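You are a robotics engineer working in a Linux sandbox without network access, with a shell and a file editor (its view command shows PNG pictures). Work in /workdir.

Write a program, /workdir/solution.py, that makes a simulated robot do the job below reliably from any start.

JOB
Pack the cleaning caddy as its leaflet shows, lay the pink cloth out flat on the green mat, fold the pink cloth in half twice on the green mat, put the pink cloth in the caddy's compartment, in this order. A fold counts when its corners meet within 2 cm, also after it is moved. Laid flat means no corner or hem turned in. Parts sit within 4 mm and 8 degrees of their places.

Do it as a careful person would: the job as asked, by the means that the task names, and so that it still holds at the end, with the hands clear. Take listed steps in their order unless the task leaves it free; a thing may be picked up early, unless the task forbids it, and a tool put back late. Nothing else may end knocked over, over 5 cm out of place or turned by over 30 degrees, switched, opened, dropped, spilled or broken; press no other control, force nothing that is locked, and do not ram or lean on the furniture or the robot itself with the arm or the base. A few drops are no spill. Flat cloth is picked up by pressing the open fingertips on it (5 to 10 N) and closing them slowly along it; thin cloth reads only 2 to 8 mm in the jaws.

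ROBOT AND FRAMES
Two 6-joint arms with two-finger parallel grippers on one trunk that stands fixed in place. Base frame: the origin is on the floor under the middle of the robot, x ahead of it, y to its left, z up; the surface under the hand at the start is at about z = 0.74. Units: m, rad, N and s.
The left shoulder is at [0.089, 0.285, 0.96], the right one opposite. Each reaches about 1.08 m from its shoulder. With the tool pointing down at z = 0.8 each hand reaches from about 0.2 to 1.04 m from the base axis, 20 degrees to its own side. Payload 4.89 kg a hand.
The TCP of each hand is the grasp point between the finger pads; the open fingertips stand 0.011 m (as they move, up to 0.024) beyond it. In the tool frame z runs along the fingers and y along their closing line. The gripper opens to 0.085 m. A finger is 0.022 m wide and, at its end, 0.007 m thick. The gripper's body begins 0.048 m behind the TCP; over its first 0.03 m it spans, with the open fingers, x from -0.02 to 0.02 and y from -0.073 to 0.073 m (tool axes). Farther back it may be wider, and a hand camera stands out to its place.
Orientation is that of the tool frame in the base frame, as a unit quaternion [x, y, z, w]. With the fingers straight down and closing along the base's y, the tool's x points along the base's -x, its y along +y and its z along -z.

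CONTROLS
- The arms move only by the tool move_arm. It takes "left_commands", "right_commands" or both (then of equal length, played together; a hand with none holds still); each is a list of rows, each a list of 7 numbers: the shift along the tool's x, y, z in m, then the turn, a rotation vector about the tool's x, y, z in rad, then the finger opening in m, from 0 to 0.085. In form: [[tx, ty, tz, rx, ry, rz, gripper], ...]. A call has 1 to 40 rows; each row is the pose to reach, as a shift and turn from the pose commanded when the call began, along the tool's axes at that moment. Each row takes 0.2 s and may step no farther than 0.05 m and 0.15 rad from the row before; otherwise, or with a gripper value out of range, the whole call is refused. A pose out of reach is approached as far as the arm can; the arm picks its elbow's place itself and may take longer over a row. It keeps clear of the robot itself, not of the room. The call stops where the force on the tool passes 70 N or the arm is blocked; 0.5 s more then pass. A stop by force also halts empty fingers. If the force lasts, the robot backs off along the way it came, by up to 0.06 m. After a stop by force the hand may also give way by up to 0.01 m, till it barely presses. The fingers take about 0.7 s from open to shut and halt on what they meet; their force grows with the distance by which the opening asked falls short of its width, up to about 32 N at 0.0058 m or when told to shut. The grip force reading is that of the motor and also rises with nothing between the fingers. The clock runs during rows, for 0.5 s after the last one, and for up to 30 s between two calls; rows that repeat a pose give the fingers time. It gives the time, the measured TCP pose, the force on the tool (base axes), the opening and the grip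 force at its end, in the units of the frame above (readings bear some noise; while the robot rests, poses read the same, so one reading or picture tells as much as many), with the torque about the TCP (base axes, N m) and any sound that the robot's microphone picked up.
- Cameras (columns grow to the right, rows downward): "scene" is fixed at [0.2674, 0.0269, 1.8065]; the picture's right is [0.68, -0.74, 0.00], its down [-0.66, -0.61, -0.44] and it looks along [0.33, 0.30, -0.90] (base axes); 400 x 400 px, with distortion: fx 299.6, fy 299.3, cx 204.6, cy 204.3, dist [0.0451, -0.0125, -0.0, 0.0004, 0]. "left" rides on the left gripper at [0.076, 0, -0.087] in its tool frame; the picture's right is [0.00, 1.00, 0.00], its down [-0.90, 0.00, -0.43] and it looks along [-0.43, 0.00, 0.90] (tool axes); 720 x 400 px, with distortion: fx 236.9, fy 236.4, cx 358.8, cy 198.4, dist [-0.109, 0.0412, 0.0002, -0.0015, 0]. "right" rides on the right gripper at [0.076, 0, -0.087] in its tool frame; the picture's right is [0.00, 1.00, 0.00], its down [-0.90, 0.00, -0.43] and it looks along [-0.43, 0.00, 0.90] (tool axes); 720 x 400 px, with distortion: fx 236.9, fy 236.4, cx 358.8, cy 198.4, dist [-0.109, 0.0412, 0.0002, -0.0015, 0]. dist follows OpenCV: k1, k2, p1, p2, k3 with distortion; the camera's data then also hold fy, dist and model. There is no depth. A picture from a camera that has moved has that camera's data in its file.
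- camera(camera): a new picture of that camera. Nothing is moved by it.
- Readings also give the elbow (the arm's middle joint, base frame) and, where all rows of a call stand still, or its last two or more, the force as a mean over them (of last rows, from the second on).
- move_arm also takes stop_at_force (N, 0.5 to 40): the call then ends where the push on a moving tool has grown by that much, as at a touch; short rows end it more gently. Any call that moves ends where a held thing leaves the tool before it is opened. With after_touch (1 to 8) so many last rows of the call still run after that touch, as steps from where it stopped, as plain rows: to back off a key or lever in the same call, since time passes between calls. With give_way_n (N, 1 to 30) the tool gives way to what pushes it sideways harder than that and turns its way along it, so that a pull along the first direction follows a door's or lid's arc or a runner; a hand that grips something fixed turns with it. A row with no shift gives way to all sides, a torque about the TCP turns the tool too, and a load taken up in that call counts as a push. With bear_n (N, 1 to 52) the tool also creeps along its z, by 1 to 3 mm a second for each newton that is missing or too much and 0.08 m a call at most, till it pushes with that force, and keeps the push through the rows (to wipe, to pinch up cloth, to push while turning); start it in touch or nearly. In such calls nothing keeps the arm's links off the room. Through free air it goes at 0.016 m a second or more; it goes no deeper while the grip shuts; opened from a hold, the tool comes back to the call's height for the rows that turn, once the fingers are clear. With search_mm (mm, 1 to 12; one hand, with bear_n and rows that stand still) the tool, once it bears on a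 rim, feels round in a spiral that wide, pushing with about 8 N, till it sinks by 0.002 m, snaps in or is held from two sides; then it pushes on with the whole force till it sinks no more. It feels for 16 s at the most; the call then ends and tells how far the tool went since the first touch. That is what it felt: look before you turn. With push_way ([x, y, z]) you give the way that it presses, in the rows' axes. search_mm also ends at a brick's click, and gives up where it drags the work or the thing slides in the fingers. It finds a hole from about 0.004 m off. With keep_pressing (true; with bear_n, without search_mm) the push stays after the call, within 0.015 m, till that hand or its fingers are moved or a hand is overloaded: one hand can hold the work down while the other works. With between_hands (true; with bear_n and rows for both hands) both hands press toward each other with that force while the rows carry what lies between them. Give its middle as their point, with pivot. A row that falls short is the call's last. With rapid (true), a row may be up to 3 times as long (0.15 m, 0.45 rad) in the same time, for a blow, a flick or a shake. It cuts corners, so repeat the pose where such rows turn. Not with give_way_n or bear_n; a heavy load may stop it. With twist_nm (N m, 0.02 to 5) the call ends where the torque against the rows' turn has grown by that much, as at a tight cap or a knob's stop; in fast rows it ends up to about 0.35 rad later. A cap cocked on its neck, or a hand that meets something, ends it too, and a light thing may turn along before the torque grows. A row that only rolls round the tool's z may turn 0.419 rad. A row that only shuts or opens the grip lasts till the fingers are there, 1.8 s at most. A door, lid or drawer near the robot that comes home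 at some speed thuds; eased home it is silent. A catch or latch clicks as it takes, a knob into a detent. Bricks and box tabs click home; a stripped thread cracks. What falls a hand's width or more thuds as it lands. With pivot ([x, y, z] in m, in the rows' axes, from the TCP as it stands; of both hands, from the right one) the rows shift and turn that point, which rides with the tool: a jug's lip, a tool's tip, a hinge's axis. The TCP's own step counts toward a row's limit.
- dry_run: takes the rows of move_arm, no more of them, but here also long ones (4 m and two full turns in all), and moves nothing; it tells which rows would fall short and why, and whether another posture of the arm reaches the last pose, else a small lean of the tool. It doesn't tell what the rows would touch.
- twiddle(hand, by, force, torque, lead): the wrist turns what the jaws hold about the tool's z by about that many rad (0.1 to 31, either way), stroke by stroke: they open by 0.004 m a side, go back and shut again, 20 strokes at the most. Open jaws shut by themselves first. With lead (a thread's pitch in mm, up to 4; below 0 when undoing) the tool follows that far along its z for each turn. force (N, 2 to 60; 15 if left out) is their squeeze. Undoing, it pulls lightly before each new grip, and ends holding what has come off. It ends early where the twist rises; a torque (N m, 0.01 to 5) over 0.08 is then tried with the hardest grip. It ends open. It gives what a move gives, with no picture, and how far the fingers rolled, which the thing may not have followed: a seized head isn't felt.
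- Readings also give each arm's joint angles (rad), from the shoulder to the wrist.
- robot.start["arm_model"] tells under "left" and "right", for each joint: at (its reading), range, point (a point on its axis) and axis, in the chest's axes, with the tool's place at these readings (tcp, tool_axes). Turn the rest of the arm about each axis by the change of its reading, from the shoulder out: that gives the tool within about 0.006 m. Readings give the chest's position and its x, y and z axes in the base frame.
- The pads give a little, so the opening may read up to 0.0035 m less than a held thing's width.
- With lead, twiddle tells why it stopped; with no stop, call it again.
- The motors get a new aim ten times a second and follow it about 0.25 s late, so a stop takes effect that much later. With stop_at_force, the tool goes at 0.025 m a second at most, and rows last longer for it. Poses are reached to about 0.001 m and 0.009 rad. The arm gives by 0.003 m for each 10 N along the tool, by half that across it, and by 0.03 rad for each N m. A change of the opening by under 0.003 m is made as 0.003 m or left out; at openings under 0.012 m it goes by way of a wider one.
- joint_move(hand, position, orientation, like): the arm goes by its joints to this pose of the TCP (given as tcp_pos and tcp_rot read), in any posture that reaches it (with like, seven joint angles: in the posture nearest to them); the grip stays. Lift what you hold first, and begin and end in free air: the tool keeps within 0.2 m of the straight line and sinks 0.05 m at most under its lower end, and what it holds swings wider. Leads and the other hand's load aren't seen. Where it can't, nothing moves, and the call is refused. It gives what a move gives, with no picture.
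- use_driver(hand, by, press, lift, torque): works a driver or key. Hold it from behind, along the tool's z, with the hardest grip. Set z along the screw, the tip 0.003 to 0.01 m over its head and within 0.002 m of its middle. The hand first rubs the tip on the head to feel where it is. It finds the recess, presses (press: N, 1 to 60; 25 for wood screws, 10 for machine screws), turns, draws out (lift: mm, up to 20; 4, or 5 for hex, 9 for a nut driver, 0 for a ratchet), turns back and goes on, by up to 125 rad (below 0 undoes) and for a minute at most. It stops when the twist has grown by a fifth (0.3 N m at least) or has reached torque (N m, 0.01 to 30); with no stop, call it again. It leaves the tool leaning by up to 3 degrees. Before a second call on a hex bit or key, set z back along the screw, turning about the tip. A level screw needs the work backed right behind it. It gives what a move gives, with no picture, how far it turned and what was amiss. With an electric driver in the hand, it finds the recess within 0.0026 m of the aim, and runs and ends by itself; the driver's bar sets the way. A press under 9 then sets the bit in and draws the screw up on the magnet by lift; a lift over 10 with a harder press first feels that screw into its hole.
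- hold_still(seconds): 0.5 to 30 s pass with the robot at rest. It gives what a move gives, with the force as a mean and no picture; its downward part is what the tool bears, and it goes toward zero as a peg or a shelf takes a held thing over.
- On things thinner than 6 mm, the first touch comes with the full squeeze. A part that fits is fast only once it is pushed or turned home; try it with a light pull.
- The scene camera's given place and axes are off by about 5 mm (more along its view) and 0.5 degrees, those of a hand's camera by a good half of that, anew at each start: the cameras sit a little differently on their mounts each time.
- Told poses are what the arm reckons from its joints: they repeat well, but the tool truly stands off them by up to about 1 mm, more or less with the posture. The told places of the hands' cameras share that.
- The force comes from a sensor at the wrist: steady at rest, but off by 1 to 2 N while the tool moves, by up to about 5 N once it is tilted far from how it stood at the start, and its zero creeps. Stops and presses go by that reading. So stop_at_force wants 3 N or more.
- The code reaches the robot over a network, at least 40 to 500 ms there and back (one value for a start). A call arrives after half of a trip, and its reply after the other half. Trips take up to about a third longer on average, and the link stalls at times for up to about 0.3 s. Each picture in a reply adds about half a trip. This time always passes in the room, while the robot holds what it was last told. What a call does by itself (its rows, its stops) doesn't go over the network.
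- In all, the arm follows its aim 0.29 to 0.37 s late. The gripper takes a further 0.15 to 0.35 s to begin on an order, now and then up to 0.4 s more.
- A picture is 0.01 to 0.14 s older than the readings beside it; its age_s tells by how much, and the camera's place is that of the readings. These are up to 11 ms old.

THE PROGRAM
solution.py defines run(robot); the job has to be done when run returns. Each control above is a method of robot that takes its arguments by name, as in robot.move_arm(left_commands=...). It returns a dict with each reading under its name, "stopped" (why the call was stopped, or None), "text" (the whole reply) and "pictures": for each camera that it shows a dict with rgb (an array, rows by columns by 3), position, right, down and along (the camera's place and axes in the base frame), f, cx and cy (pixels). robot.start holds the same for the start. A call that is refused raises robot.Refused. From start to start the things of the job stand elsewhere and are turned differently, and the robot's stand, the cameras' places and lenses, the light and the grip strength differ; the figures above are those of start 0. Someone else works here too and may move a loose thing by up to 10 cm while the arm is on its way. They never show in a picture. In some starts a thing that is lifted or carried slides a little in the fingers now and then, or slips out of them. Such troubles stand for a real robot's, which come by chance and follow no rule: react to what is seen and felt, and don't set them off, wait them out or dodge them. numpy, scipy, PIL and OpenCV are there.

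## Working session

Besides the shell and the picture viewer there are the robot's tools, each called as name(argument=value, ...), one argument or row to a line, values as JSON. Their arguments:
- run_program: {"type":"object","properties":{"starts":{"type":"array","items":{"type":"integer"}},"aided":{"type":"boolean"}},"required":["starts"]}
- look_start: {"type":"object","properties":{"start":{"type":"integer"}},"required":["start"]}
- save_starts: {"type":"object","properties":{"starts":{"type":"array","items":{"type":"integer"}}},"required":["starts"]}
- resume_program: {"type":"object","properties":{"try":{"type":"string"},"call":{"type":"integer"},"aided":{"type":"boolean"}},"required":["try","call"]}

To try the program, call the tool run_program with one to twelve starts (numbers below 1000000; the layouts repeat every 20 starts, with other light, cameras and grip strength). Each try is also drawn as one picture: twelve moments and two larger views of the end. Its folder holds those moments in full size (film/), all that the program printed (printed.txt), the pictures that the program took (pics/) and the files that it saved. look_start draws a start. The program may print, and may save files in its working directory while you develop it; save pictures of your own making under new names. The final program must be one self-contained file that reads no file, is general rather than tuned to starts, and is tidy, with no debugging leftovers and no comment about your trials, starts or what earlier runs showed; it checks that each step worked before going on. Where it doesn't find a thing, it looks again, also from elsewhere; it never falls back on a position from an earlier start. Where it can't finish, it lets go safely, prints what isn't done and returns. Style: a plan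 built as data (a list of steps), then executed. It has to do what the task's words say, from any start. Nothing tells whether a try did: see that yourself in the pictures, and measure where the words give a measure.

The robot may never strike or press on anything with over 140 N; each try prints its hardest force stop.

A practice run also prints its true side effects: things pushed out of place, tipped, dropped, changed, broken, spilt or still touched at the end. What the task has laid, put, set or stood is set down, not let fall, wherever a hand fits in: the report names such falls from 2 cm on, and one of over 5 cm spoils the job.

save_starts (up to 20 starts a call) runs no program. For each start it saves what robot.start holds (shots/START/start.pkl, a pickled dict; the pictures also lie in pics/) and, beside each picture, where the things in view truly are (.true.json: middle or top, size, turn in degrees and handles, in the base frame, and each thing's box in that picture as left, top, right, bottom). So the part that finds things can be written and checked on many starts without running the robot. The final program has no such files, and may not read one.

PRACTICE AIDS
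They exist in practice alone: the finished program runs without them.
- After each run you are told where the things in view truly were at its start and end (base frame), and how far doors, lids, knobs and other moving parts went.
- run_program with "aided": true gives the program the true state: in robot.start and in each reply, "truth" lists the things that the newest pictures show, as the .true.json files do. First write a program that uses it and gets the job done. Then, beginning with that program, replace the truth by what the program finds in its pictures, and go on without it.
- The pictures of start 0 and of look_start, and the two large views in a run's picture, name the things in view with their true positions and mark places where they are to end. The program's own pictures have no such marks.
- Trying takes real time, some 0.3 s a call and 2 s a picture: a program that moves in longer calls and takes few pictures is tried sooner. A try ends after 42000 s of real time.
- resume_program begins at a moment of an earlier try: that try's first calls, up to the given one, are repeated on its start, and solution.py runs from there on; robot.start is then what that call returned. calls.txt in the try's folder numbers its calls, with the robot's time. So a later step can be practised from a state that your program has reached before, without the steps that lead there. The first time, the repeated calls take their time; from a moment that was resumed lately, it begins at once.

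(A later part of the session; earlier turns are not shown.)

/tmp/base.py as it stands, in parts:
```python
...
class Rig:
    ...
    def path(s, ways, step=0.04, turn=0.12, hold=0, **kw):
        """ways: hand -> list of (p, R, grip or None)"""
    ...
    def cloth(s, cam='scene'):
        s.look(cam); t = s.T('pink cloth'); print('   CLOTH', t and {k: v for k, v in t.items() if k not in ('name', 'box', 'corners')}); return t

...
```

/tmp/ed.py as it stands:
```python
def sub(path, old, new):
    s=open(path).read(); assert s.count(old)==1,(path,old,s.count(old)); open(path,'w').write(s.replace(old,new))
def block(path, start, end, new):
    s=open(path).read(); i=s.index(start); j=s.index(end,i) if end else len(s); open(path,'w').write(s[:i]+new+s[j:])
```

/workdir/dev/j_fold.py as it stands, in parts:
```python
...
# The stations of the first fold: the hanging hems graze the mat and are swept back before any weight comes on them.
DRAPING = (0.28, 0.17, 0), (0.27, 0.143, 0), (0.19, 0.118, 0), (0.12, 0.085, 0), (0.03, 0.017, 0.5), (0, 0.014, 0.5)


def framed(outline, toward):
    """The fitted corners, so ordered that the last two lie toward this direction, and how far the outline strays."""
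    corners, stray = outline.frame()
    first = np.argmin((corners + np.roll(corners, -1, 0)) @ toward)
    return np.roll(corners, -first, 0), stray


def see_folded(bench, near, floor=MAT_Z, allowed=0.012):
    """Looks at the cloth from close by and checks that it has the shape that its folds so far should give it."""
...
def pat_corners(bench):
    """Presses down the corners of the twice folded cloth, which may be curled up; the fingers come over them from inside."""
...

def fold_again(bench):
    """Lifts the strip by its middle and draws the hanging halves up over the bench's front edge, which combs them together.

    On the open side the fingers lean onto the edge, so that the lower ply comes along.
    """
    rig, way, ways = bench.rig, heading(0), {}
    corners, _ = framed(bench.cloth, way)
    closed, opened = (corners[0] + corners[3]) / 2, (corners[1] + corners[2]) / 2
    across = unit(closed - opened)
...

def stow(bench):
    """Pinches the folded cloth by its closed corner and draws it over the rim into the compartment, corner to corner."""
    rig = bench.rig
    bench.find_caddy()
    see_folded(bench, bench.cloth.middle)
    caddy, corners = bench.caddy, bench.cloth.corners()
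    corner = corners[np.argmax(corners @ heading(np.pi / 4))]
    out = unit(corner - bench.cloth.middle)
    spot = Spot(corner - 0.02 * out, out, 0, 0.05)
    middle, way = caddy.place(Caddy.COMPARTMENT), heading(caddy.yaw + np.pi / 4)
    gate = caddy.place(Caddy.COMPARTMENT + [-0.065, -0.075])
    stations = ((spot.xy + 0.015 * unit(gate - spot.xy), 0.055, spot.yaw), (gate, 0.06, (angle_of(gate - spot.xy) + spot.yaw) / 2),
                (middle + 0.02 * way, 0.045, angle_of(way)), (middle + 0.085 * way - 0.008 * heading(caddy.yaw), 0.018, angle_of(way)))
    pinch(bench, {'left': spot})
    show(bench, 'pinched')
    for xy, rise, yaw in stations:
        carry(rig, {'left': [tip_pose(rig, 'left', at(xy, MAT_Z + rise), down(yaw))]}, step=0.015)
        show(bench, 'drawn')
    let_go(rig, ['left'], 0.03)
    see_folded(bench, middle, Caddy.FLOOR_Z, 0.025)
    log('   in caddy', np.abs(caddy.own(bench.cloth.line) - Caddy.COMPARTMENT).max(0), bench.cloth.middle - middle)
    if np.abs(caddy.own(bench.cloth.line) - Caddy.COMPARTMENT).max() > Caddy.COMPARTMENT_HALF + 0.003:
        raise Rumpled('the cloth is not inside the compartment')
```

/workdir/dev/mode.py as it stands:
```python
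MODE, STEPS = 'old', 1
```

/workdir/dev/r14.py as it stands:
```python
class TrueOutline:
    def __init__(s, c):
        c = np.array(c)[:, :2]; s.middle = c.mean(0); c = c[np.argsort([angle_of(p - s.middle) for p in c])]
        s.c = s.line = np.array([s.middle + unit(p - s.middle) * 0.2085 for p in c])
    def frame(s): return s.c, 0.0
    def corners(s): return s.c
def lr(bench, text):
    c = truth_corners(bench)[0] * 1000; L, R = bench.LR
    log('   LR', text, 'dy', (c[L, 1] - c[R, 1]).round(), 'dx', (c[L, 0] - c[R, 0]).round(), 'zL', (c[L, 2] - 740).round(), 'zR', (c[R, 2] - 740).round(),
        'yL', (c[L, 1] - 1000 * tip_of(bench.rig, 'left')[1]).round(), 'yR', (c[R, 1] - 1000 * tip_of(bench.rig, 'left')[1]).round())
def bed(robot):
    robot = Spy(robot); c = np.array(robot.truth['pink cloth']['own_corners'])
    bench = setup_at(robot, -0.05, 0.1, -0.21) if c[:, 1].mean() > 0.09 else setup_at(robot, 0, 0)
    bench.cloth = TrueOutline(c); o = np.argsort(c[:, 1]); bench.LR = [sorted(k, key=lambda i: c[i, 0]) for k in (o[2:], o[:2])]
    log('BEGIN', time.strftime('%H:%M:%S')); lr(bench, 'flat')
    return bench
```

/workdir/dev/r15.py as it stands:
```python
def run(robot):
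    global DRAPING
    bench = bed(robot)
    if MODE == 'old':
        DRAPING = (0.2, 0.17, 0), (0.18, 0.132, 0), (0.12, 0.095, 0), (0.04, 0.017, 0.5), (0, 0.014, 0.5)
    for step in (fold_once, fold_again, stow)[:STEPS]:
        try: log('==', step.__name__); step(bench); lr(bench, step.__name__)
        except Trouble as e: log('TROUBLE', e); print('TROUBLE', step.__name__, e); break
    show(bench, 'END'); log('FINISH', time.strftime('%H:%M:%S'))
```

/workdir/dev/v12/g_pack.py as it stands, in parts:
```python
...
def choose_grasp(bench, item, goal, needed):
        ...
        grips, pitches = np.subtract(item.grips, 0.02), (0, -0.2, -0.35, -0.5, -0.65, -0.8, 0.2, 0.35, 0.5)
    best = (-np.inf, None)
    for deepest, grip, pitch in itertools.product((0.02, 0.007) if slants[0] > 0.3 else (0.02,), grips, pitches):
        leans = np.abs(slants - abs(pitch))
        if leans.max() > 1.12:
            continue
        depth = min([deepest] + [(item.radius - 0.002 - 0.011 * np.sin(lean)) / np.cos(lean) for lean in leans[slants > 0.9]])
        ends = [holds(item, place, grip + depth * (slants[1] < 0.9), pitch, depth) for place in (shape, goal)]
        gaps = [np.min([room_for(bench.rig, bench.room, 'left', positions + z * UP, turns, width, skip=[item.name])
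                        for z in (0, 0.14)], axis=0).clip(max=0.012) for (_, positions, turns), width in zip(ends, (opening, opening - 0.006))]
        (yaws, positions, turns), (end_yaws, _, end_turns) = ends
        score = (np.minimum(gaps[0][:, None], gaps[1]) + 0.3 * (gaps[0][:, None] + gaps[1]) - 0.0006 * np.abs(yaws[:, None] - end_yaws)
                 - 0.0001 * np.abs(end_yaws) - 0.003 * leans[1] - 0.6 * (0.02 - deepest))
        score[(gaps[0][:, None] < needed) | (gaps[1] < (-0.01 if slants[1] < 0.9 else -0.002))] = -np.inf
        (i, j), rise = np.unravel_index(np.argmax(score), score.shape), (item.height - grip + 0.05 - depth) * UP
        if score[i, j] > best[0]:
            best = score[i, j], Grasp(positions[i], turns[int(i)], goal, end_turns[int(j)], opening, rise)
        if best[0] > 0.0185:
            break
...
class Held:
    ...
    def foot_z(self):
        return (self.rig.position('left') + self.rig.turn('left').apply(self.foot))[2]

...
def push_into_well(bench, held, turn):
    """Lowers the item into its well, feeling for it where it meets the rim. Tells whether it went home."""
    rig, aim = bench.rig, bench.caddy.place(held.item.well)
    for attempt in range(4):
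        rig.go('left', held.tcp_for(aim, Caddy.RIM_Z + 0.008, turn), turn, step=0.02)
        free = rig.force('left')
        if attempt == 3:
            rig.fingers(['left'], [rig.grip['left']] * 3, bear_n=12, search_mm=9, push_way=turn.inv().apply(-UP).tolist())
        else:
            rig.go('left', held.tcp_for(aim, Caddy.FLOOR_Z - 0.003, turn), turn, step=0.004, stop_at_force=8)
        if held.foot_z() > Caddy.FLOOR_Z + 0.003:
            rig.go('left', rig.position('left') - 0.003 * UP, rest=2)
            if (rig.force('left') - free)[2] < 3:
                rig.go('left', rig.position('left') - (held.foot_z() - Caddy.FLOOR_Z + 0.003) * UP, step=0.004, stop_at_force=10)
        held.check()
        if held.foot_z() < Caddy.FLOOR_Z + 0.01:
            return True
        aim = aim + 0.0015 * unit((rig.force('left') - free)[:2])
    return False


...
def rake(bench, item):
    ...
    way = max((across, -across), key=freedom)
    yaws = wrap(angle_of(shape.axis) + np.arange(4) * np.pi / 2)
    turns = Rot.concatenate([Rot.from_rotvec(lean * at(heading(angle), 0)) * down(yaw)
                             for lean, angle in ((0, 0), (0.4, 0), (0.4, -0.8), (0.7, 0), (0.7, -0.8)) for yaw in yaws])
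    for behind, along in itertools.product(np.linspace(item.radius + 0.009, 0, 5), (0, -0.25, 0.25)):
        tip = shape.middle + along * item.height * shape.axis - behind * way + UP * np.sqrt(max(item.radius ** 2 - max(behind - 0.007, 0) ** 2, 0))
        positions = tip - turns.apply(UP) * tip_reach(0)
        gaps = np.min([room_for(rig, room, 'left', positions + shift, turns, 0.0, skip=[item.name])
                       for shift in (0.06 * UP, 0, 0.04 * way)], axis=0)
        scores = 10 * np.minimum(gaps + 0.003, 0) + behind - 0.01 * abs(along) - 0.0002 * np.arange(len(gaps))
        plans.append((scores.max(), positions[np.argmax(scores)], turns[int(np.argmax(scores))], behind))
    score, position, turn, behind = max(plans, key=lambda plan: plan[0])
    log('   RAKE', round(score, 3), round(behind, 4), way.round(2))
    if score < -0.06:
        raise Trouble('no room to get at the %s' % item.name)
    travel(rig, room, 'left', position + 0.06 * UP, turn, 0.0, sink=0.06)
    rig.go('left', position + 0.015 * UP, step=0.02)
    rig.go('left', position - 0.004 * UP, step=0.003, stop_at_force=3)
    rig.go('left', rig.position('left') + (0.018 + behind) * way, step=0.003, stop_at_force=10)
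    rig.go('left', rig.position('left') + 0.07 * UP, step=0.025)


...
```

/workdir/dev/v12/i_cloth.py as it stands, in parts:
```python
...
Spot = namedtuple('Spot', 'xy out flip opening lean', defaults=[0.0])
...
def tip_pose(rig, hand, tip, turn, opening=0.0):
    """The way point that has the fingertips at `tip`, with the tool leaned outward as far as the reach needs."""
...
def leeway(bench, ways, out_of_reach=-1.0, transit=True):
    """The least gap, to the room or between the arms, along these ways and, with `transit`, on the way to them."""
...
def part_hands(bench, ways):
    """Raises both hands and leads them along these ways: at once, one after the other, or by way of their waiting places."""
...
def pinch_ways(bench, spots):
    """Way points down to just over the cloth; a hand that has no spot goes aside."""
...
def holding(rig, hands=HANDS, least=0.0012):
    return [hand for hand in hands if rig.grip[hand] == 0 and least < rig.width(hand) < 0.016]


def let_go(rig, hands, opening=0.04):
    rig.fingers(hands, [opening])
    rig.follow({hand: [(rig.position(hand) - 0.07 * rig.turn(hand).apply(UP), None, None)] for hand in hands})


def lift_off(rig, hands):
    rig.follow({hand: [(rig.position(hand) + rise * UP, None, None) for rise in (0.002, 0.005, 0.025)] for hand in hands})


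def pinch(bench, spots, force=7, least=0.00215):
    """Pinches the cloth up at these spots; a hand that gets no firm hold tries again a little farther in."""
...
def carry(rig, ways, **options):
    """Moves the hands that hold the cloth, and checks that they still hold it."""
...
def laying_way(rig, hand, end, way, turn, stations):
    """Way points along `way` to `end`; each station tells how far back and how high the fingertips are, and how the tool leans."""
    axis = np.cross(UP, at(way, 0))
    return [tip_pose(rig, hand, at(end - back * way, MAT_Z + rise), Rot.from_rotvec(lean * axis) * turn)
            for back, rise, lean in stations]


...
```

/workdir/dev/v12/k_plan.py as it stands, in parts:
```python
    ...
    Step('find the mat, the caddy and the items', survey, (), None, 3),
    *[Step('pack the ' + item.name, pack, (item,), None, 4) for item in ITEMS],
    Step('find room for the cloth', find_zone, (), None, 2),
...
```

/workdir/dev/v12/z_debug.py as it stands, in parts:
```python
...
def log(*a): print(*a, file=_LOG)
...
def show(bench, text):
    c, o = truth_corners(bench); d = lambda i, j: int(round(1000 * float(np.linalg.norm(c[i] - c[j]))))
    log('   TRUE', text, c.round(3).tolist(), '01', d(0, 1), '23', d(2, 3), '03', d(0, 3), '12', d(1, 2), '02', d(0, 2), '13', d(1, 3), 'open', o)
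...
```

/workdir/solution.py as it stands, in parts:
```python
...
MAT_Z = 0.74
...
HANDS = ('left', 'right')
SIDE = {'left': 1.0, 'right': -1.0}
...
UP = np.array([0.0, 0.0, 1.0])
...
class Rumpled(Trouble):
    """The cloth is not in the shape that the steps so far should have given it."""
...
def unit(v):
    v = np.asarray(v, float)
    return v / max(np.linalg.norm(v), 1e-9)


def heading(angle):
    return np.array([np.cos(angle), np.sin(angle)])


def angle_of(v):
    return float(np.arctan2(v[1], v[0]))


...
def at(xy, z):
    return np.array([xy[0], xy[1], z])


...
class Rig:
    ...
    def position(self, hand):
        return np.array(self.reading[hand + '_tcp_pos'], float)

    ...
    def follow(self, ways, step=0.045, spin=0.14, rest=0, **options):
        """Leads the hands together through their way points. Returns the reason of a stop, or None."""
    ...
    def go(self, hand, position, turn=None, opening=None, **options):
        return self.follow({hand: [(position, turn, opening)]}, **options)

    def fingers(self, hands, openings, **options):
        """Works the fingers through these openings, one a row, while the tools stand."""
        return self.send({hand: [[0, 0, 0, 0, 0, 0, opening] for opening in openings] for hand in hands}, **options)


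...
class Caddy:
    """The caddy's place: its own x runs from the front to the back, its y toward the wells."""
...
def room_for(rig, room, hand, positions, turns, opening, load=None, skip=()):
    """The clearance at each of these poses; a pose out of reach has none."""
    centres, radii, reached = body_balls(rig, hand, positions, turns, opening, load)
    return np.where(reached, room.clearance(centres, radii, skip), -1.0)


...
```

resume_program(
  try="049_start609",
  call=289,
  aided=true,
)

```text
start 609: the program ran to its end; ended at 743 s after 8 calls; force stops 0; side effects: none; picture: runs/052_start609/film.png
truly, at the start (base frame, m): alcohol bottle middle [0.485, 0.375, 0.789], turned -51.0 degrees; contact cleaner can middle [0.429, 0.465, 0.792], turned 169.0 degrees; swab tube middle [0.512, 0.679, 0.785], turned -27.0 degrees; flux pen middle [0.483, 0.489, 0.799], turned -90.0 degrees; grease pot middle [0.492, 0.178, 0.765], turned 18.0 degrees; solder tube middle [0.594, 0.229, 0.783], turned 138.0 degrees; pink cloth middle [0.726, 0.088, 0.758], its own corners [[0.699, 0.069, 0.741], [0.664, 0.127, 0.769], [0.653, 0.105, 0.769], [0.847, 0.0, 0.743]], 25% lying open; green mat top [0.748, 0.088, 0.74], turned 90.0 degrees; caddy's compartment top [0.66, 0.473, 0.745], turned 90.0 degrees; direction contact pad middle [0.473, -0.15, 0.75], turned -90.0 degrees; cleaning caddy middle [0.66, 0.535, 0.755], turned -90.0 degrees; button contact pad middle [0.473, -0.225, 0.75], turned -90.0 degrees; front shell middle [0.563, -0.215, 0.752], turned -90.0 degrees; direction key middle [0.663, -0.165, 0.747], turned -90.0 degrees; menu key middle [0.723, -0.115, 0.747], turned -90.0 degrees; menu key middle [0.723, -0.165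, 0.747], turned -90.0 degrees
truly, at the end (base frame, m): alcohol bottle middle [0.727, 0.664, 0.794], turned -51.0 degrees; contact cleaner can middle [0.725, 0.607, 0.797], turned 170.0 degrees; swab tube middle [0.661, 0.664, 0.79], turned -26.0 degrees; flux pen middle [0.66, 0.607, 0.804], turned -89.0 degrees; grease pot middle [0.595, 0.665, 0.77], turned 19.0 degrees; solder tube middle [0.595, 0.606, 0.788], turned 138.0 degrees; pink cloth middle [0.567, 0.13, 0.743], its own corners [[0.422, 0.072, 0.741], [0.701, 0.075, 0.741], [0.715, 0.058, 0.746], [0.423, 0.06, 0.754]], 49% lying open; green mat top [0.748, 0.088, 0.74], turned 90.0 degrees; caddy's compartment top [0.66, 0.473, 0.745], turned 90.0 degrees; direction contact pad middle [0.473, -0.15, 0.75], turned -90.0 degrees; menu key middle [0.723, -0.115, 0.747], turned -90.0 degrees; direction key middle [0.663, -0.165, 0.747], turned -90.0 degrees; menu key middle [0.723, -0.165, 0.747], turned -90.0 degrees; button contact pad middle [0.473, -0.225, 0.75], turned -90.0 degrees; front shell middle [0.563, -0.215, 0.752], turned -90.0 degrees; menu contact pad middle [0.473, -0.295, 0.75], turned -90.0 degrees
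```

```bash
cd /workdir; d=$(ls -d runs/* | tail -1); grep -h "LR\|BEGIN\|FINISH\|TROUBLE\|PINCH\|TRUE\|folded" $d/log.txt | cut -c1-220
```

```text
BEGIN 14:32:31
   LR flat dy [291. 292.] dx [-4. -3.] zL [1. 6.] zR [2. 3.] yL [153. 154.] yR [-138. -138.]
   PINCH left try 0 open 0.040 w 0.0027 corner 1 128mm
   PINCH right try 0 open 0.040 w 0.0033 corner 0 129mm
   TRUE pinched [[0.45, 0.266, 0.741], [0.743, 0.265, 0.745], [0.748, 0.008, 0.744], [0.454, 0.008, 0.742]] 01 293 23 294 03 258 12 257 02 394 13 387 open 0.87
   TRUE hang [[0.422, 0.01, 0.776], [0.713, 0.004, 0.78], [0.716, -0.008, 0.774], [0.424, -0.013, 0.772]] 01 291 23 292 03 23 12 14 02 295 13 290 open 0.1
   TRUE laid [[0.422, 0.072, 0.741], [0.701, 0.075, 0.741], [0.715, 0.058, 0.746], [0.422, 0.061, 0.754]] 01 279 23 293 03 17 12 23 02 293 13 280 open 0.48
   TRUE seen 1 [[0.422, 0.072, 0.741], [0.701, 0.075, 0.741], [0.715, 0.058, 0.746], [0.423, 0.06, 0.754]] 01 279 23 292 03 18 12 23 02 293 13 279 open 0.49
   folded? sides [0.1487 0.308  0.1499 0.3014] stray 0.0041
   LR fold_once dy [12. 17.] dx [ -1. -14.] zL [1. 1.] zR [14.  6.] yL [ 7. 10.] yR [-5. -7.]
   TRUE END [[0.422, 0.072, 0.741], [0.701, 0.075, 0.741], [0.715, 0.058, 0.746], [0.423, 0.06, 0.754]] 01 279 23 292 03 18 12 23 02 293 13 279 open 0.49
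FINISH 14:37:37
```

```bash
cd /workdir; sed -n '/^== pack the flux pen/,/^== pack the grease/p' runs/049_start614/log.txt | cut -c1-170 | head -44; echo; grep -B22 -A3 "seated check grease" runs/049_start615/log.txt | cut -c1-170
```

```text
== pack the flux pen
#61 t=108.3 l[0.4312, 0.489, 0.9131] F[-0.1, -0.8, -0.5] w0.0310  (6s)
#62 pic left
#63 t=110.0 l[0.4324, 0.4884, 0.8969] F[0.1, -0.5, -0.3] w0.0310  (2s)
#64 t=114.1 l[0.4322, 0.4881, 0.8188] F[-0.6, -0.4, -0.3] w0.0310 stop_at_force=8  (6s)
#65 pic left
   between 0.83
#66 t=116.5 l[0.4321, 0.4881, 0.8189] F[-0.6, -0.8, -0.1] w0.0169  (5s)
#67 t=118.0 l[0.4316, 0.4879, 0.8694] F[-0.1, -0.2, -0.8] w0.0169  (3s)
#68 t=120.2 l[0.6087, 0.6072, 0.9583] F[-0.5, -0.8, -0.4] w0.0169  (6s)
#69 pic left
#70 t=122.7 l[0.6081, 0.606, 0.8565] F[-0.4, -0.3, 0.0] w0.0169  (6s)
#71 t=124.9 l[0.6085, 0.6065, 0.8389] F[0.0, 0.0, 0.4] w0.0169 stop_at_force=8 STOP stopped in row 8 (left hand): the force on the tool changed by as much as was asked; t
#72 t=126.3 l[0.6081, 0.6065, 0.8388] F[0.5, -1.4, 6.2] w0.0169  (4s)
#73 t=127.4 l[0.6085, 0.6048, 0.8532] F[0.0, 0.5, -1.3] w0.0169  (3s)
#74 t=129.5 l[0.6093, 0.6053, 0.8389] F[-0.9, 0.0, 0.5] w0.0169 stop_at_force=8 STOP stopped in row 7 (left hand): the force on the tool changed by as much as was asked; 
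#75 t=131.0 l[0.6091, 0.605, 0.8389] F[-1.6, 1.5, 6.2] w0.0169  (4s)
#76 t=132.0 l[0.6074, 0.6054, 0.8534] F[0.6, 0.0, -1.1] w0.0169  (3s)
#77 t=134.1 l[0.608, 0.6059, 0.8385] F[1.3, 0.6, 0.5] w0.0169 stop_at_force=8 STOP stopped in row 7 (left hand): the force on the tool changed by as much as was asked; th
#78 t=135.5 l[0.608, 0.6059, 0.8386] F[-0.1, -0.3, 6.7] w0.0169  (5s)
#79 t=136.6 l[0.606, 0.6047, 0.8531] F[0.6, 0.5, -1.4] w0.0169  (3s)
#80 t=155.0 l[0.6044, 0.6105, 0.8351] F[-0.4, -5.8, 8.7] M[-0.29, -0.03, -0.02] w0.0173 bear_n=12 search_mm=9  (71s)
#81 t=156.4 l[0.6048, 0.6107, 0.835] F[-0.2, -6.7, 12.7] w0.0173  (6s)
#82 t=157.9 l[0.6042, 0.612, 0.8785] F[0.0, 0.1, -0.7] w0.0169  (6s)
#83 t=159.9 l[0.4324, 0.4886, 0.8488] F[-0.3, -0.3, -0.6] w0.0169  (7s)
#84 t=162.1 l[0.4325, 0.4885, 0.8298] F[0.0, -0.4, 0.2] w0.0169 stop_at_force=4 STOP stopped in row 7 (left hand): the force on the tool changed by as much as was asked; 
#85 t=163.5 l[0.4325, 0.4884, 0.8298] F[-0.2, -0.3, 0.0] w0.0248  (4s)
#86 t=165.1 l[0.432, 0.488, 0.9228] F[-0.2, -0.3, -0.7] w0.0248  (4s)
TROUBLE the flux pen does not go into its well
#87 t=166.6 l[0.432, 0.488, 0.9228] F[-0.2, -0.3, -0.6] w0.0367  (3s)
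#88 t=167.6 l[0.4321, 0.4879, 0.9502] F[-0.4, -0.5, -0.5] w0.0367  (2s)
== pack the flux pen
#89 t=170.1 l[0.454, 0.4481, 1.0998] F[-0.1, -0.2, -0.3] w0.0853  (4s)
#90 pic left
#91 t=172.0 l[0.454, 0.4482, 1.0998] F[-0.6, -0.1, -0.1] w0.0853  (3s)
#92 pic left
#93 t=174.6 l[0.4458, 0.4836, 0.9008] F[0.3, -0.2, 0.9] w0.0853  (5s)
#94 pic left
#95 t=176.4 l[0.4285, 0.374, 0.8998] F[0.2, 0.0, 0.2] w0.0853  (3s)
#96 pic left
#97 t=178.6 l[0.4269, 0.5946, 0.8997] F[-0.2, -0.4, 0.5] w0.0853  (5s)
#98 pic left
   fits [3044, 3039, 3039, 2773, 2773, 2773]
   agreements [0.79, 0.81, 0.73]

#188 t=344.9 l[0.6908, 0.2987, 0.8226] F[-0.4, -0.4, -1.1] w0.0432  (5s)
#190 t=351.8 l[0.6499, 0.4772, 0.9353] F[-0.4, 0.8, -0.4] w0.0432  (27s)
#191 t=353.5 l[0.6428, 0.5101, 0.9361] F[-0.4, 0.2, -1.1] w0.0432  (7s)
#192 pic left
#194 t=360.1 l[0.6811, 0.3847, 0.9991] F[-0.3, 0.1, -0.3] w0.0432  (24s)
#195 pic left
#197 t=366.7 l[0.6424, 0.5113, 0.9345] F[-0.8, 0.5, -1.0] w0.0432  (24s)
#198 t=368.7 l[0.6433, 0.5103, 0.8327] F[-0.7, 0.0, -0.6] w0.0432  (7s)
#199 t=370.5 l[0.6429, 0.51, 0.8207] F[-0.4, 0.2, -1.3] w0.0432 stop_at_force=8 STOP stopped in row 6 (left hand): the force on the tool changed by as much as was asked; 
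#200 t=371.8 l[0.6426, 0.5099, 0.8206] F[-1.1, 0.7, 6.2] w0.0432  (7s)
#201 t=372.7 l[0.6428, 0.5125, 0.8295] F[-0.5, 0.4, -1.4] w0.0432  (5s)
#202 t=374.4 l[0.643, 0.5121, 0.8207] F[-0.3, -0.6, -0.1] w0.0432 stop_at_force=8 STOP stopped in row 5 (left hand): the force on the tool changed by as much as was asked
#203 t=375.6 l[0.6426, 0.5117, 0.8205] F[0.9, -2.5, 6.5] w0.0432  (6s)
#204 t=376.6 l[0.6426, 0.5119, 0.8292] F[-1.0, 0.7, -1.3] w0.0432  (4s)
#205 t=378.2 l[0.6427, 0.5112, 0.8202] F[-0.6, -1.1, 1.3] w0.0432 stop_at_force=8 STOP stopped in row 5 (left hand): the force on the tool changed by as much as was asked
#206 t=379.5 l[0.6424, 0.5109, 0.82] F[-1.6, -0.5, 6.4] w0.0432  (7s)
#207 t=380.4 l[0.6428, 0.5101, 0.8292] F[-0.5, 0.2, -1.4] w0.0432  (4s)
#208 t=391.5 l[0.6431, 0.5154, 0.8043] F[-0.2, 0.6, -2.1] M[-0.01, -0.08, -0.08] w0.0432 bear_n=12 search_mm=9 STOP stopped in row 3 (left hand): it sank and bears again,
#209 t=392.8 l[0.643, 0.5154, 0.8042] F[-0.7, 0.7, 3.5] w0.0432  (6s)
#210 t=394.5 l[0.6431, 0.5154, 0.8042] F[-0.6, 0.2, -0.4] w0.0520  (8s)
#211 t=395.6 l[0.6431, 0.5152, 0.8491] F[-0.6, 0.2, -1.3] w0.0520  (3s)
#212 pic left
   seated check grease pot 0.95 [ 5.5 10.2  0. ]
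== pack the solder tube
#214 t=403.5 l[0.5708, 0.1598, 0.879] F[0.2, 0.1, -0.1] w0.0372  (17s)
#215 t=405.6 l[0.5509, 0.0646, 0.879] F[-0.2, 0.5, -0.5] w0.0372  (6s)
```

```bash
cd /workdir; cat > dev/f3.py <<'E'
import sys,re,ast,numpy as np
G=lambda x:np.array(ast.literal_eval(re.search(r'(\[\[.*\]\])',x).group(1)))*1000
for d in sys.argv[1:]:
    L=open(d+'/log.txt').read().split('\n')
    for i,l in enumerate(L):
        if 'TRUE seen' in l: c=G(l)
        if l in('== fold the cloth in half again','== fold_again'):
            S=[]
            for x in L[i+1:]:
                if x.startswith('=='): break
                S.append(x)
            p=[x for x in S if 'bear_n=12' in x]; lf,rt=[np.array(ast.literal_eval(x))*1000 for x in re.findall(r'[lr](\[[^\]]*\])',p[0])]
            w=[int(float(x.split(' w ')[1][:6])*1e4) for x in S if 'PINCH' in x]
            P=G([x for x in S if 'TRUE pinched' in x][0]); o=np.argsort(c[:,0]); near=sorted(o[:2],key=lambda k:c[k,2]); far=sorted(o[2:],key=lambda k:c[k,2])
            bot,top=[near[0],far[0]],[near[1],far[1]]
            ws=[int(float(re.findall(r'w(0\.\d+)',x)[-1])*1e4) for x in S if x.startswith('#') and ' r[' in x and 'w0.00' in x]
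            E=[G(x) for x in S if 'TRUE laid' in x]; g=max(np.linalg.norm(a-b) for a in E[0] for b in E[0]) if E else -1
            print(d[-3:],'w',w,'r later',ws[1:],'tcp-y minus bot',(rt[1]-c[bot,1]).round(),'top',(rt[1]-c[top,1]).round(),'z %.1f'%rt[2],'drawn bot',((P-c)[bot,0]*[1,-1]).round(),'top',((P-c)[top,0]*[1,-1]).round(),'gap %d'%g)
E
python3 dev/f3.py runs/048_* runs/049_* runs/051*
```

```text
500 w [50, 43] r later [43, 40, 40] tcp-y minus bot [ 8. 10.] top [12. 12.] z 768.1 drawn bot [26. 18.] top [27. 21.] gap 12
503 w [44, 75] r later [52, 47, 47] tcp-y minus bot [11.  7.] top [11.  1.] z 768.1 drawn bot [16. 17.] top [17. 16.] gap 19
504 w [53, 53] r later [23, 23, 23] tcp-y minus bot [7. 7.] top [11. 11.] z 767.6 drawn bot [19. 13.] top [29. 18.] gap 125
504 w [36, 41] r later [41, 41, 41] tcp-y minus bot [5. 8.] top [10. 10.] z 767.7 drawn bot [24. 16.] top [26. 20.] gap 8
505 w [56, 46] r later [46, 38, 38] tcp-y minus bot [ 7. 11.] top [9. 2.] z 768.0 drawn bot [22. 28.] top [25. 23.] gap 12
506 w [52, 44] r later [44, 40, 40] tcp-y minus bot [9. 9.] top [11.  1.] z 768.4 drawn bot [17. 16.] top [32. 16.] gap 12
507 w [49, 43] r later [43, 41, 41] tcp-y minus bot [6. 9.] top [10. 11.] z 768.0 drawn bot [17. 19.] top [18. 28.] gap 16
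509 w [47, 23] r later [23, 23, 23] tcp-y minus bot [6. 6.] top [10. 11.] z 767.3 drawn bot [16. 15.] top [16. 16.] gap 130
509 w [47, 43] r later [43, 41, 41] tcp-y minus bot [7. 7.] top [9. 9.] z 767.8 drawn bot [20. 18.] top [22. 23.] gap 16
510 w [55, 47] r later [23, 23, 23] tcp-y minus bot [6. 9.] top [11. 11.] z 768.2 drawn bot [16. 17.] top [34. 19.] gap 114
511 w [27, 60] r later [40, 35, 35] tcp-y minus bot [6. 1.] top [10. 10.] z 767.3 drawn bot [16. 16.] top [17. 17.] gap 10
512 w [32, 40] r later [40, 36, 36] tcp-y minus bot [7. 9.] top [10. 12.] z 768.1 drawn bot [18. 17.] top [21. 17.] gap 15
513 w [39, 60] r later [60, 57, 57] tcp-y minus bot [8. 8.] top [10. 10.] z 767.9 drawn bot [22. 18.] top [22. 19.] gap 6
518 w [49, 41] r later [41, 35, 35] tcp-y minus bot [17. -1.] top [19.  4.] z 767.9 drawn bot [19. 17.] top [28. 17.] gap 12
601 w [41, 33] r later [33, 30, 30] tcp-y minus bot [9. 8.] top [13. 10.] z 768.3 drawn bot [20. 15.] top [24. 17.] gap 14
602 w [27, 56] r later [32, 32, 32] tcp-y minus bot [ 8. 11.] top [ 3. -4.] z 767.8 drawn bot [21. 26.] top [15. 17.] gap 35
603 w [32, 38] r later [38, 35, 35] tcp-y minus bot [10. 11.] top [2. 4.] z 767.9 drawn bot [17. 15.] top [16. 15.] gap 16
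607 w [99, 33] r later [20, 15, 15] tcp-y minus bot [-4.  8.] top [10. 12.] z 766.7 drawn bot [16. 19.] top [23. 33.] gap 163
607 w [40, 64] r later [40, 40, 40] tcp-y minus bot [11. 12.] top [13.  7.] z 767.6 drawn bot [22. 26.] top [22. 25.] gap 20
608 w [47, 47] r later [43, 43, 43] tcp-y minus bot [9. 7.] top [11. 11.] z 767.8 drawn bot [22. 20.] top [23. 21.] gap 10
609 w [47, 47] r later [47, 45, 45] tcp-y minus bot [-18.  -7.] top [11. 11.] z 767.6 drawn bot [18.  6.] top [19. 17.] gap 42
610 w [52, 44] r later [44, 40, 40] tcp-y minus bot [ 5. 10.] top [ 8. -9.] z 767.4 drawn bot [17. 15.] top [17. 15.] gap 28
614 w [47, 47] r later [25, 25, 25] tcp-y minus bot [3. 2.] top [ 8. 13.] z 767.2 drawn bot [20. 20.] top [29. 21.] gap 54
616 w [43, 75] r later [52, 49, 49] tcp-y minus bot [ 7. 10.] top [10. 13.] z 767.5 drawn bot [18. 16.] top [19. 15.] gap 11
617 w [51, 61] r later [61, 44, 44] tcp-y minus bot [8. 5.] top [8. 8.] z 767.4 drawn bot [16. 13.] top [18. 14.] gap 13
619 w [36, 44] r later [40, 40, 40] tcp-y minus bot [5. 8.] top [ 9. 11.] z 767.8 drawn bot [19. 12.] top [19. 15.] gap 13
609 w [47, 63] r later [45, 45, 45] tcp-y minus bot [3. 1.] top [7. 9.] z 767.6 drawn bot [20. 14.] top [21. 14.] gap 12
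```

```bash
cd /workdir; cat dev/r10.py; echo ------; cat dev/r11.py; echo -----; cat dev/f2.sh; for d in runs/03[5-8]* runs/04[0-6]*; do [ -f $d/log.txt ] && echo "$d: $(grep -c PINCH $d/log.txt)"; done; grep -h "TRIAL\|RESULT\|VARIANT" runs/040*/log.txt runs/038*/log.txt runs/045*/log.txt runs/046*/log.txt | cut -c1-220 | head -40
```

```text
def run(robot):
    robot = Spy(robot); bench = setup_at(robot, 0, 0); rig = bench.rig
    o = see_cloth(bench, np.array([0.676, 0.033]), 0.3); flatness(o); TRIAL['cut'] = -1
    c = cut_corners(o); TRIAL['cut'] = 0.006
    brush(bench, *max(c, key=lambda k: k[0] @ [1, 1]))
    o = see_cloth(bench, o.middle, 0.3); flatness(o); cut_corners(o)
    routine, plan, held = next_move(bench, o, [], False, True); log('MOVE', routine.__name__); routine(bench, *plan)
    global ROUNDS
    ROUNDS = 4
    try: lay_flat(bench)
    except Trouble as e: log('TROUBLE', e)
    print('clock', robot.clock)
------
def run(robot):
    global ROUNDS
    robot = Spy(robot); bench = setup_at(robot, 0, 0); rig = bench.rig
    for want in (1, -1, 1):
        o = see_cloth(bench); flatness(o); cut_corners(o)
        tips = sorted(o.tips(), key=lambda t: t.angle)[:4]
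        pairs = [(a, b) for a, b in itertools.combinations(tips, 2) if 0.25 < np.linalg.norm(a.xy - b.xy) < 0.32]
        plans = [p for p in (plan_spread(bench, o, a, b, False) for a, b in pairs) if p]
        plan = max(plans, key=lambda p: p[3] * want); log('   MOVE spread')
        try: spread(bench, *plan)
        except Trouble as e: log('TROUBLE', e); lay_down(bench); break
    ROUNDS = 4
    try:
        for step in (lay_flat, fold_once, fold_again):
            log('==', step.__name__); step(bench)
    except Trouble as e: log('TROUBLE', e); print('TROUBLE', step.__name__, e)
    print('clock', robot.clock)
-----
#!/bin/bash
for n in "$@"; do d=$(ls -d /workdir/runs/${n}_*); echo "## $d"; grep -E "TRUE seen 2|TRIAL" $d/log.txt | cut -c1-200; awk '/^== fold_again/{p=1} p' $d/log.txt | grep -E "TRUE|bear_n|TROUBLE|STOP|folded|caddy" | grep -v "TRUE END" | cut -c1-200; done
runs/035_start301: 4
runs/036_start301: 4
runs/037_start301: 3
runs/038_start301: 14
runs/040_start301: 8
runs/041_start301: 3
runs/042_start301: 3
runs/043_start301: 4
runs/044_start301: 4
runs/045_start301: 5
runs/046_start301: 5
```

```bash
cd /workdir; python3 - <<'E'
import sys; sys.path.insert(0,'dev')
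from ed import sub, block
p='dev/g_pack.py'
sub(p,'''        gaps = [np.min([room_for(bench.rig, bench.room, 'left', positions + z * UP, turns, width, skip=[item.name])
                        for z in (0, 0.14)], axis=0).clip(max=0.012) for (_, positions, turns), width in zip(ends, (opening, opening - 0.006))]
''','''        gaps = [np.min([room_for(bench.rig, bench.room, 'left', positions + z * UP, turns, opening - less, skip=[item.name])
                        for z, less in stages], axis=0).clip(max=0.012)
                for (_, positions, turns), stages in zip(ends, (((0.14, 0), (0, 0), (0, 0.016)), ((0.14, 0.006), (0, 0.006))))]
''')
sub(p,'''    """Lowers the item into its well, feeling for it where it meets the rim. Tells whether it went home."""
''','''    """Lowers the item into its well, feeling for it where it meets the rim. Tells whether it went home.

    An item that keeps stopping well under the rim is home too: it has slid down in the fingers.
    """
''')
sub(p,"        if held.foot_z() < Caddy.FLOOR_Z + 0.01:","        if held.foot_z() < (Caddy.RIM_Z - 0.007 if attempt else Caddy.FLOOR_Z + 0.01):")
sub(p,"for shift in (0.06 * UP, 0, 0.04 * way)], axis=0)","for shift in (0.06 * UP, -0.007 * UP, 0.04 * way)], axis=0)")
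sub(p,"rig.go('left', rig.position('left') + (0.018 + behind) * way, step=0.003, stop_at_force=10)","rig.go('left', rig.position('left') + 0.035 * way, step=0.003, bear_n=3)")
sub('dev/k_plan.py',"(item,), None, 4)","(item,), None, 8)")
p='dev/j_fold.py'
block(p,'def fold_again(bench):','def stow(bench):','''def plan_refold(bench, inset):
    """How both hands can pinch the middle of the strip and lay it down forward: their spots, their ways and where the fold ends.

    On the open side the fingers lean onto the hems, `inset` from the edge, so that the lower ply comes along.
    """
    rig, way, ways = bench.rig, heading(0), {}
    corners, _ = framed(bench.cloth, way)
    closed, opened = (corners[0] + corners[3]) / 2, (corners[1] + corners[2]) / 2
    across = unit(closed - opened)
    spots = {'left': Spot(closed - 0.014 * across, across, np.pi, 0.045), 'right': Spot(opened + inset * across, -across, np.pi, 0.045, 0.25)}
    half, middle = np.linalg.norm(spots['left'].xy - spots['right'].xy) / 2 - 0.001, (spots['left'].xy + spots['right'].xy) / 2
    end, square = np.array([bench.zone.front + 0.15, middle[1]]), Rot.from_euler('z', np.pi / 2 - angle_of(across))
    for hand, spot in spots.items():
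        ways[hand] = [tip_pose(rig, hand, at(middle + [0, SIDE[hand] * half], MAT_Z + 0.17), square * spot.turn)]
        ways[hand] += laying_way(rig, hand, end + [0, SIDE[hand] * half], way, square * spot.turn, COMBING)
    gap = leeway(bench, {hand: approach + ways[hand] for hand, approach in pinch_ways(bench, spots).items()}, transit=False)
    log('   drapes', gap)
    if gap < -0.01:
        raise Rumpled('the middle of the strip is out of reach')
    return spots, ways, end


def pinch_both_plies(bench, spots):
    """Pinches the strip and lifts it a little. Tells whether the lower ply stays in the jaws; if not, the strip is smoothed out again."""
    rig = bench.rig
    part_hands(bench, {hand: way[:1] for hand, way in pinch_ways(bench, spots).items()})
    pinch(bench, spots, 12)
    show(bench, 'pinched')
    pressed = {hand: rig.position(hand) for hand in HANDS}
    carry(rig, {hand: [(pressed[hand] + 0.04 * UP, None, None)] for hand in HANDS}, step=0.02, rest=2)
    show(bench, 'tried')
    if holding(rig, ['right'], 0.0028) and not PROVOKE.pop():
        return True
    rig.follow({hand: [(pressed[hand] + 0.003 * UP, None, None)] for hand in HANDS}, step=0.015)
    rig.fingers(HANDS, [0, 0, *np.linspace(0.012, 0.06, 12)], bear_n=5)
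    lift_off(rig, HANDS)
    return False


def fold_again(bench):
    """Lifts the strip by its middle and draws the hanging halves up over the bench's front edge, which combs them together."""
    rig = bench.rig
    for inset in INSETS:
        spots, ways, end = plan_refold(bench, inset)
        if pinch_both_plies(bench, spots):
            break
        see_folded(bench, bench.cloth.middle)
    else:
        raise Rumpled('the fingers do not get both plies')
    bench.folds = 2
    carry(rig, {hand: ways[hand][:1] for hand in HANDS}, step=0.025)
    show(bench, 'lifted')
    carry(rig, {hand: ways[hand][1:3] for hand in HANDS}, step=0.03, rest=2)
    show(bench, 'hang')
    carry(rig, {hand: ways[hand][3:] for hand in HANDS}, step=0.025, rest=1)
    show(bench, 'laid')
    let_go(rig, HANDS, 0.025)
    see_folded(bench, end - [0.06, 0])
    pat_corners(bench)


''')
sub(p,'''(0.03, 0.017, 0.5), (0, 0.014, 0.5)
''','''(0.03, 0.017, 0.5), (0, 0.014, 0.5)

# The stations of the second fold: the halves are lowered in front of the bench and drawn up over its edge.
COMBING = (0.2, 0.17, 0), (0.2, 0.07, 0.7), (0.1, 0.035, 0.7), (0, 0.016, 0.7)
''')
E
cat dev/ed.py; printf "MODE, STEPS = 'graze', 2\nINSETS = (0.009, 0.021, 0.018); PROVOKE = [0, 0, 0]\npat_corners = lambda bench: None\n" > dev/mode.py; bash dev/mk.sh h_outline.py i_cloth.py j_fold.py k_plan.py z_debug.py r14.py mode.py r15.py; grep -n "def stow" solution.py; sed -i 's/^out=\[\]$/out=[]; t15.INSETS=(0.015,); t15.PROVOKE=[0]*99/' dev/t27.py; python3 dev/t27.py | cut -c1-250 | head -3
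```

```text
def sub(path, old, new):
    s=open(path).read(); assert s.count(old)==1,(path,old,s.count(old)); open(path,'w').write(s.replace(old,new))
def block(path, start, end, new):
    s=open(path).read(); i=s.index(start); j=s.index(end,i) if end else len(s); open(path,'w').write(s[:i]+new+s[j:])
1848:def stow(bench):
(0, 0) |fold_once drapes [(-0.0, 12), (0.0047, 7)] part [0.035] |fold_again drapes 0.0099584719073974 part [0.025] part [0.073] best hand left gap 0.004 [-0.71 -0.71] part [0.028] |stow part [0.086] part [0.027]
(-0.05, -0.05) |fold_once drapes [(-0.0, 12), (0.0047, 7)] part [0.035] |fold_again drapes 0.0099584719073974 part [0.025] part [0.073] best hand left gap 0.004 [-0.71 -0.71] part [0.028] |stow part [0.086] part [0.019]
(0, 0.05) |fold_once drapes [(-0.0, 12), (0.0047, 7)] part [0.035] |fold_again drapes 0.0099584719073974 part [0.025] part [0.073] best hand left gap 0.004 [-0.71 -0.71] part [0.028] |stow part [0.086] part [0.036]
```

```bash
cd /workdir; python3 - <<'E'
import sys; sys.path.insert(0,'dev')
from ed import sub
sub('dev/j_fold.py',"if holding(rig, ['right'], 0.0028) and not PROVOKE.pop():","if not PROVOKE.pop() and holding(rig, ['right'], 0.0028):")
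E
printf "MODE, STEPS = 'graze', 2\nINSETS = (0.009, 0.021, 0.018); PROVOKE = [0, 0, 1]\npat_corners = lambda bench: None\n" > dev/mode.py; bash dev/mk.sh h_outline.py i_cloth.py j_fold.py k_plan.py z_debug.py r14.py mode.py r15.py; tail -14 solution.py
```

```text
    log('BEGIN', time.strftime('%H:%M:%S')); lr(bench, 'flat')
    return bench
MODE, STEPS = 'graze', 2
INSETS = (0.009, 0.021, 0.018); PROVOKE = [0, 0, 1]
pat_corners = lambda bench: None
def run(robot):
    global DRAPING
    bench = bed(robot)
    if MODE == 'old':
        DRAPING = (0.2, 0.17, 0), (0.18, 0.132, 0), (0.12, 0.095, 0), (0.04, 0.017, 0.5), (0, 0.014, 0.5)
    for step in (fold_once, fold_again, stow)[:STEPS]:
        try: log('==', step.__name__); step(bench); lr(bench, step.__name__)
        except Trouble as e: log('TROUBLE', e); print('TROUBLE', step.__name__, e); break
    show(bench, 'END'); log('FINISH', time.strftime('%H:%M:%S'))
```

resume_program(
  try="049_start609",
  call=289,
  aided=true,
)

```text
start 609: the program ran to its end; ended at 812 s after 28 calls; force stops 0; side effects: none; picture: runs/053_start609/film.png
truly, at the start (base frame, m): alcohol bottle middle [0.485, 0.375, 0.789], turned -51.0 degrees; contact cleaner can middle [0.429, 0.465, 0.792], turned 169.0 degrees; swab tube middle [0.512, 0.679, 0.785], turned -27.0 degrees; flux pen middle [0.483, 0.489, 0.799], turned -90.0 degrees; grease pot middle [0.492, 0.178, 0.765], turned 18.0 degrees; solder tube middle [0.594, 0.229, 0.783], turned 138.0 degrees; pink cloth middle [0.726, 0.088, 0.758], its own corners [[0.699, 0.069, 0.741], [0.664, 0.127, 0.769], [0.653, 0.105, 0.769], [0.847, 0.0, 0.743]], 25% lying open; green mat top [0.748, 0.088, 0.74], turned 90.0 degrees; caddy's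 compartment top [0.66, 0.473, 0.745], turned 90.0 degrees; direction contact pad middle [0.473, -0.15, 0.75], turned -90.0 degrees; cleaning caddy middle [0.66, 0.535, 0.755], turned -90.0 degrees; button contact pad middle [0.473, -0.225, 0.75], turned -90.0 degrees; front shell middle [0.563, -0.215, 0.752], turned -90.0 degrees; direction key middle [0.663, -0.165, 0.747], turned -90.0 degrees; menu key middle [0.723, -0.115, 0.747], turned -90.0 degrees; menu key middle [0.723, -0.165, 0.747], turned -90.0 degrees
truly, at the end (base frame, m): alcohol bottle middle [0.727, 0.664, 0.794], turned -51.0 degrees; contact cleaner can middle [0.725, 0.607, 0.797], turned 170.0 degrees; swab tube middle [0.661, 0.664, 0.79], turned -26.0 degrees; flux pen middle [0.66, 0.607, 0.804], turned -89.0 degrees; grease pot middle [0.595, 0.665, 0.77], turned 19.0 degrees; solder tube middle [0.595, 0.606, 0.788], turned 138.0 degrees; pink cloth middle [0.499, 0.129, 0.744], its own corners [[0.425, 0.063, 0.751], [0.425, 0.068, 0.743], [0.425, 0.062, 0.741], [0.447, 0.052, 0.75]], 26% lying open; green mat top [0.748, 0.088, 0.74], turned 90.0 degrees; caddy's compartment top [0.66, 0.473, 0.745], turned 90.0 degrees; button contact pad middle [0.473, -0.225, 0.75], turned -90.0 degrees; direction contact pad middle [0.473, -0.15, 0.75], turned -90.0 degrees; menu contact pad middle [0.473, -0.295, 0.75], turned -90.0 degrees; menu key middle [0.723, -0.115, 0.747], turned -90.0 degrees; direction key middle [0.663, -0.165, 0.747], turned -90.0 degrees; front shell middle [0.563, -0.215, 0.752], turned -90.0 degrees; menu key middle [0.723, -0.165, 0.747], turned -90.0 degrees
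TROUBLE fold_again the fold is not neat
```

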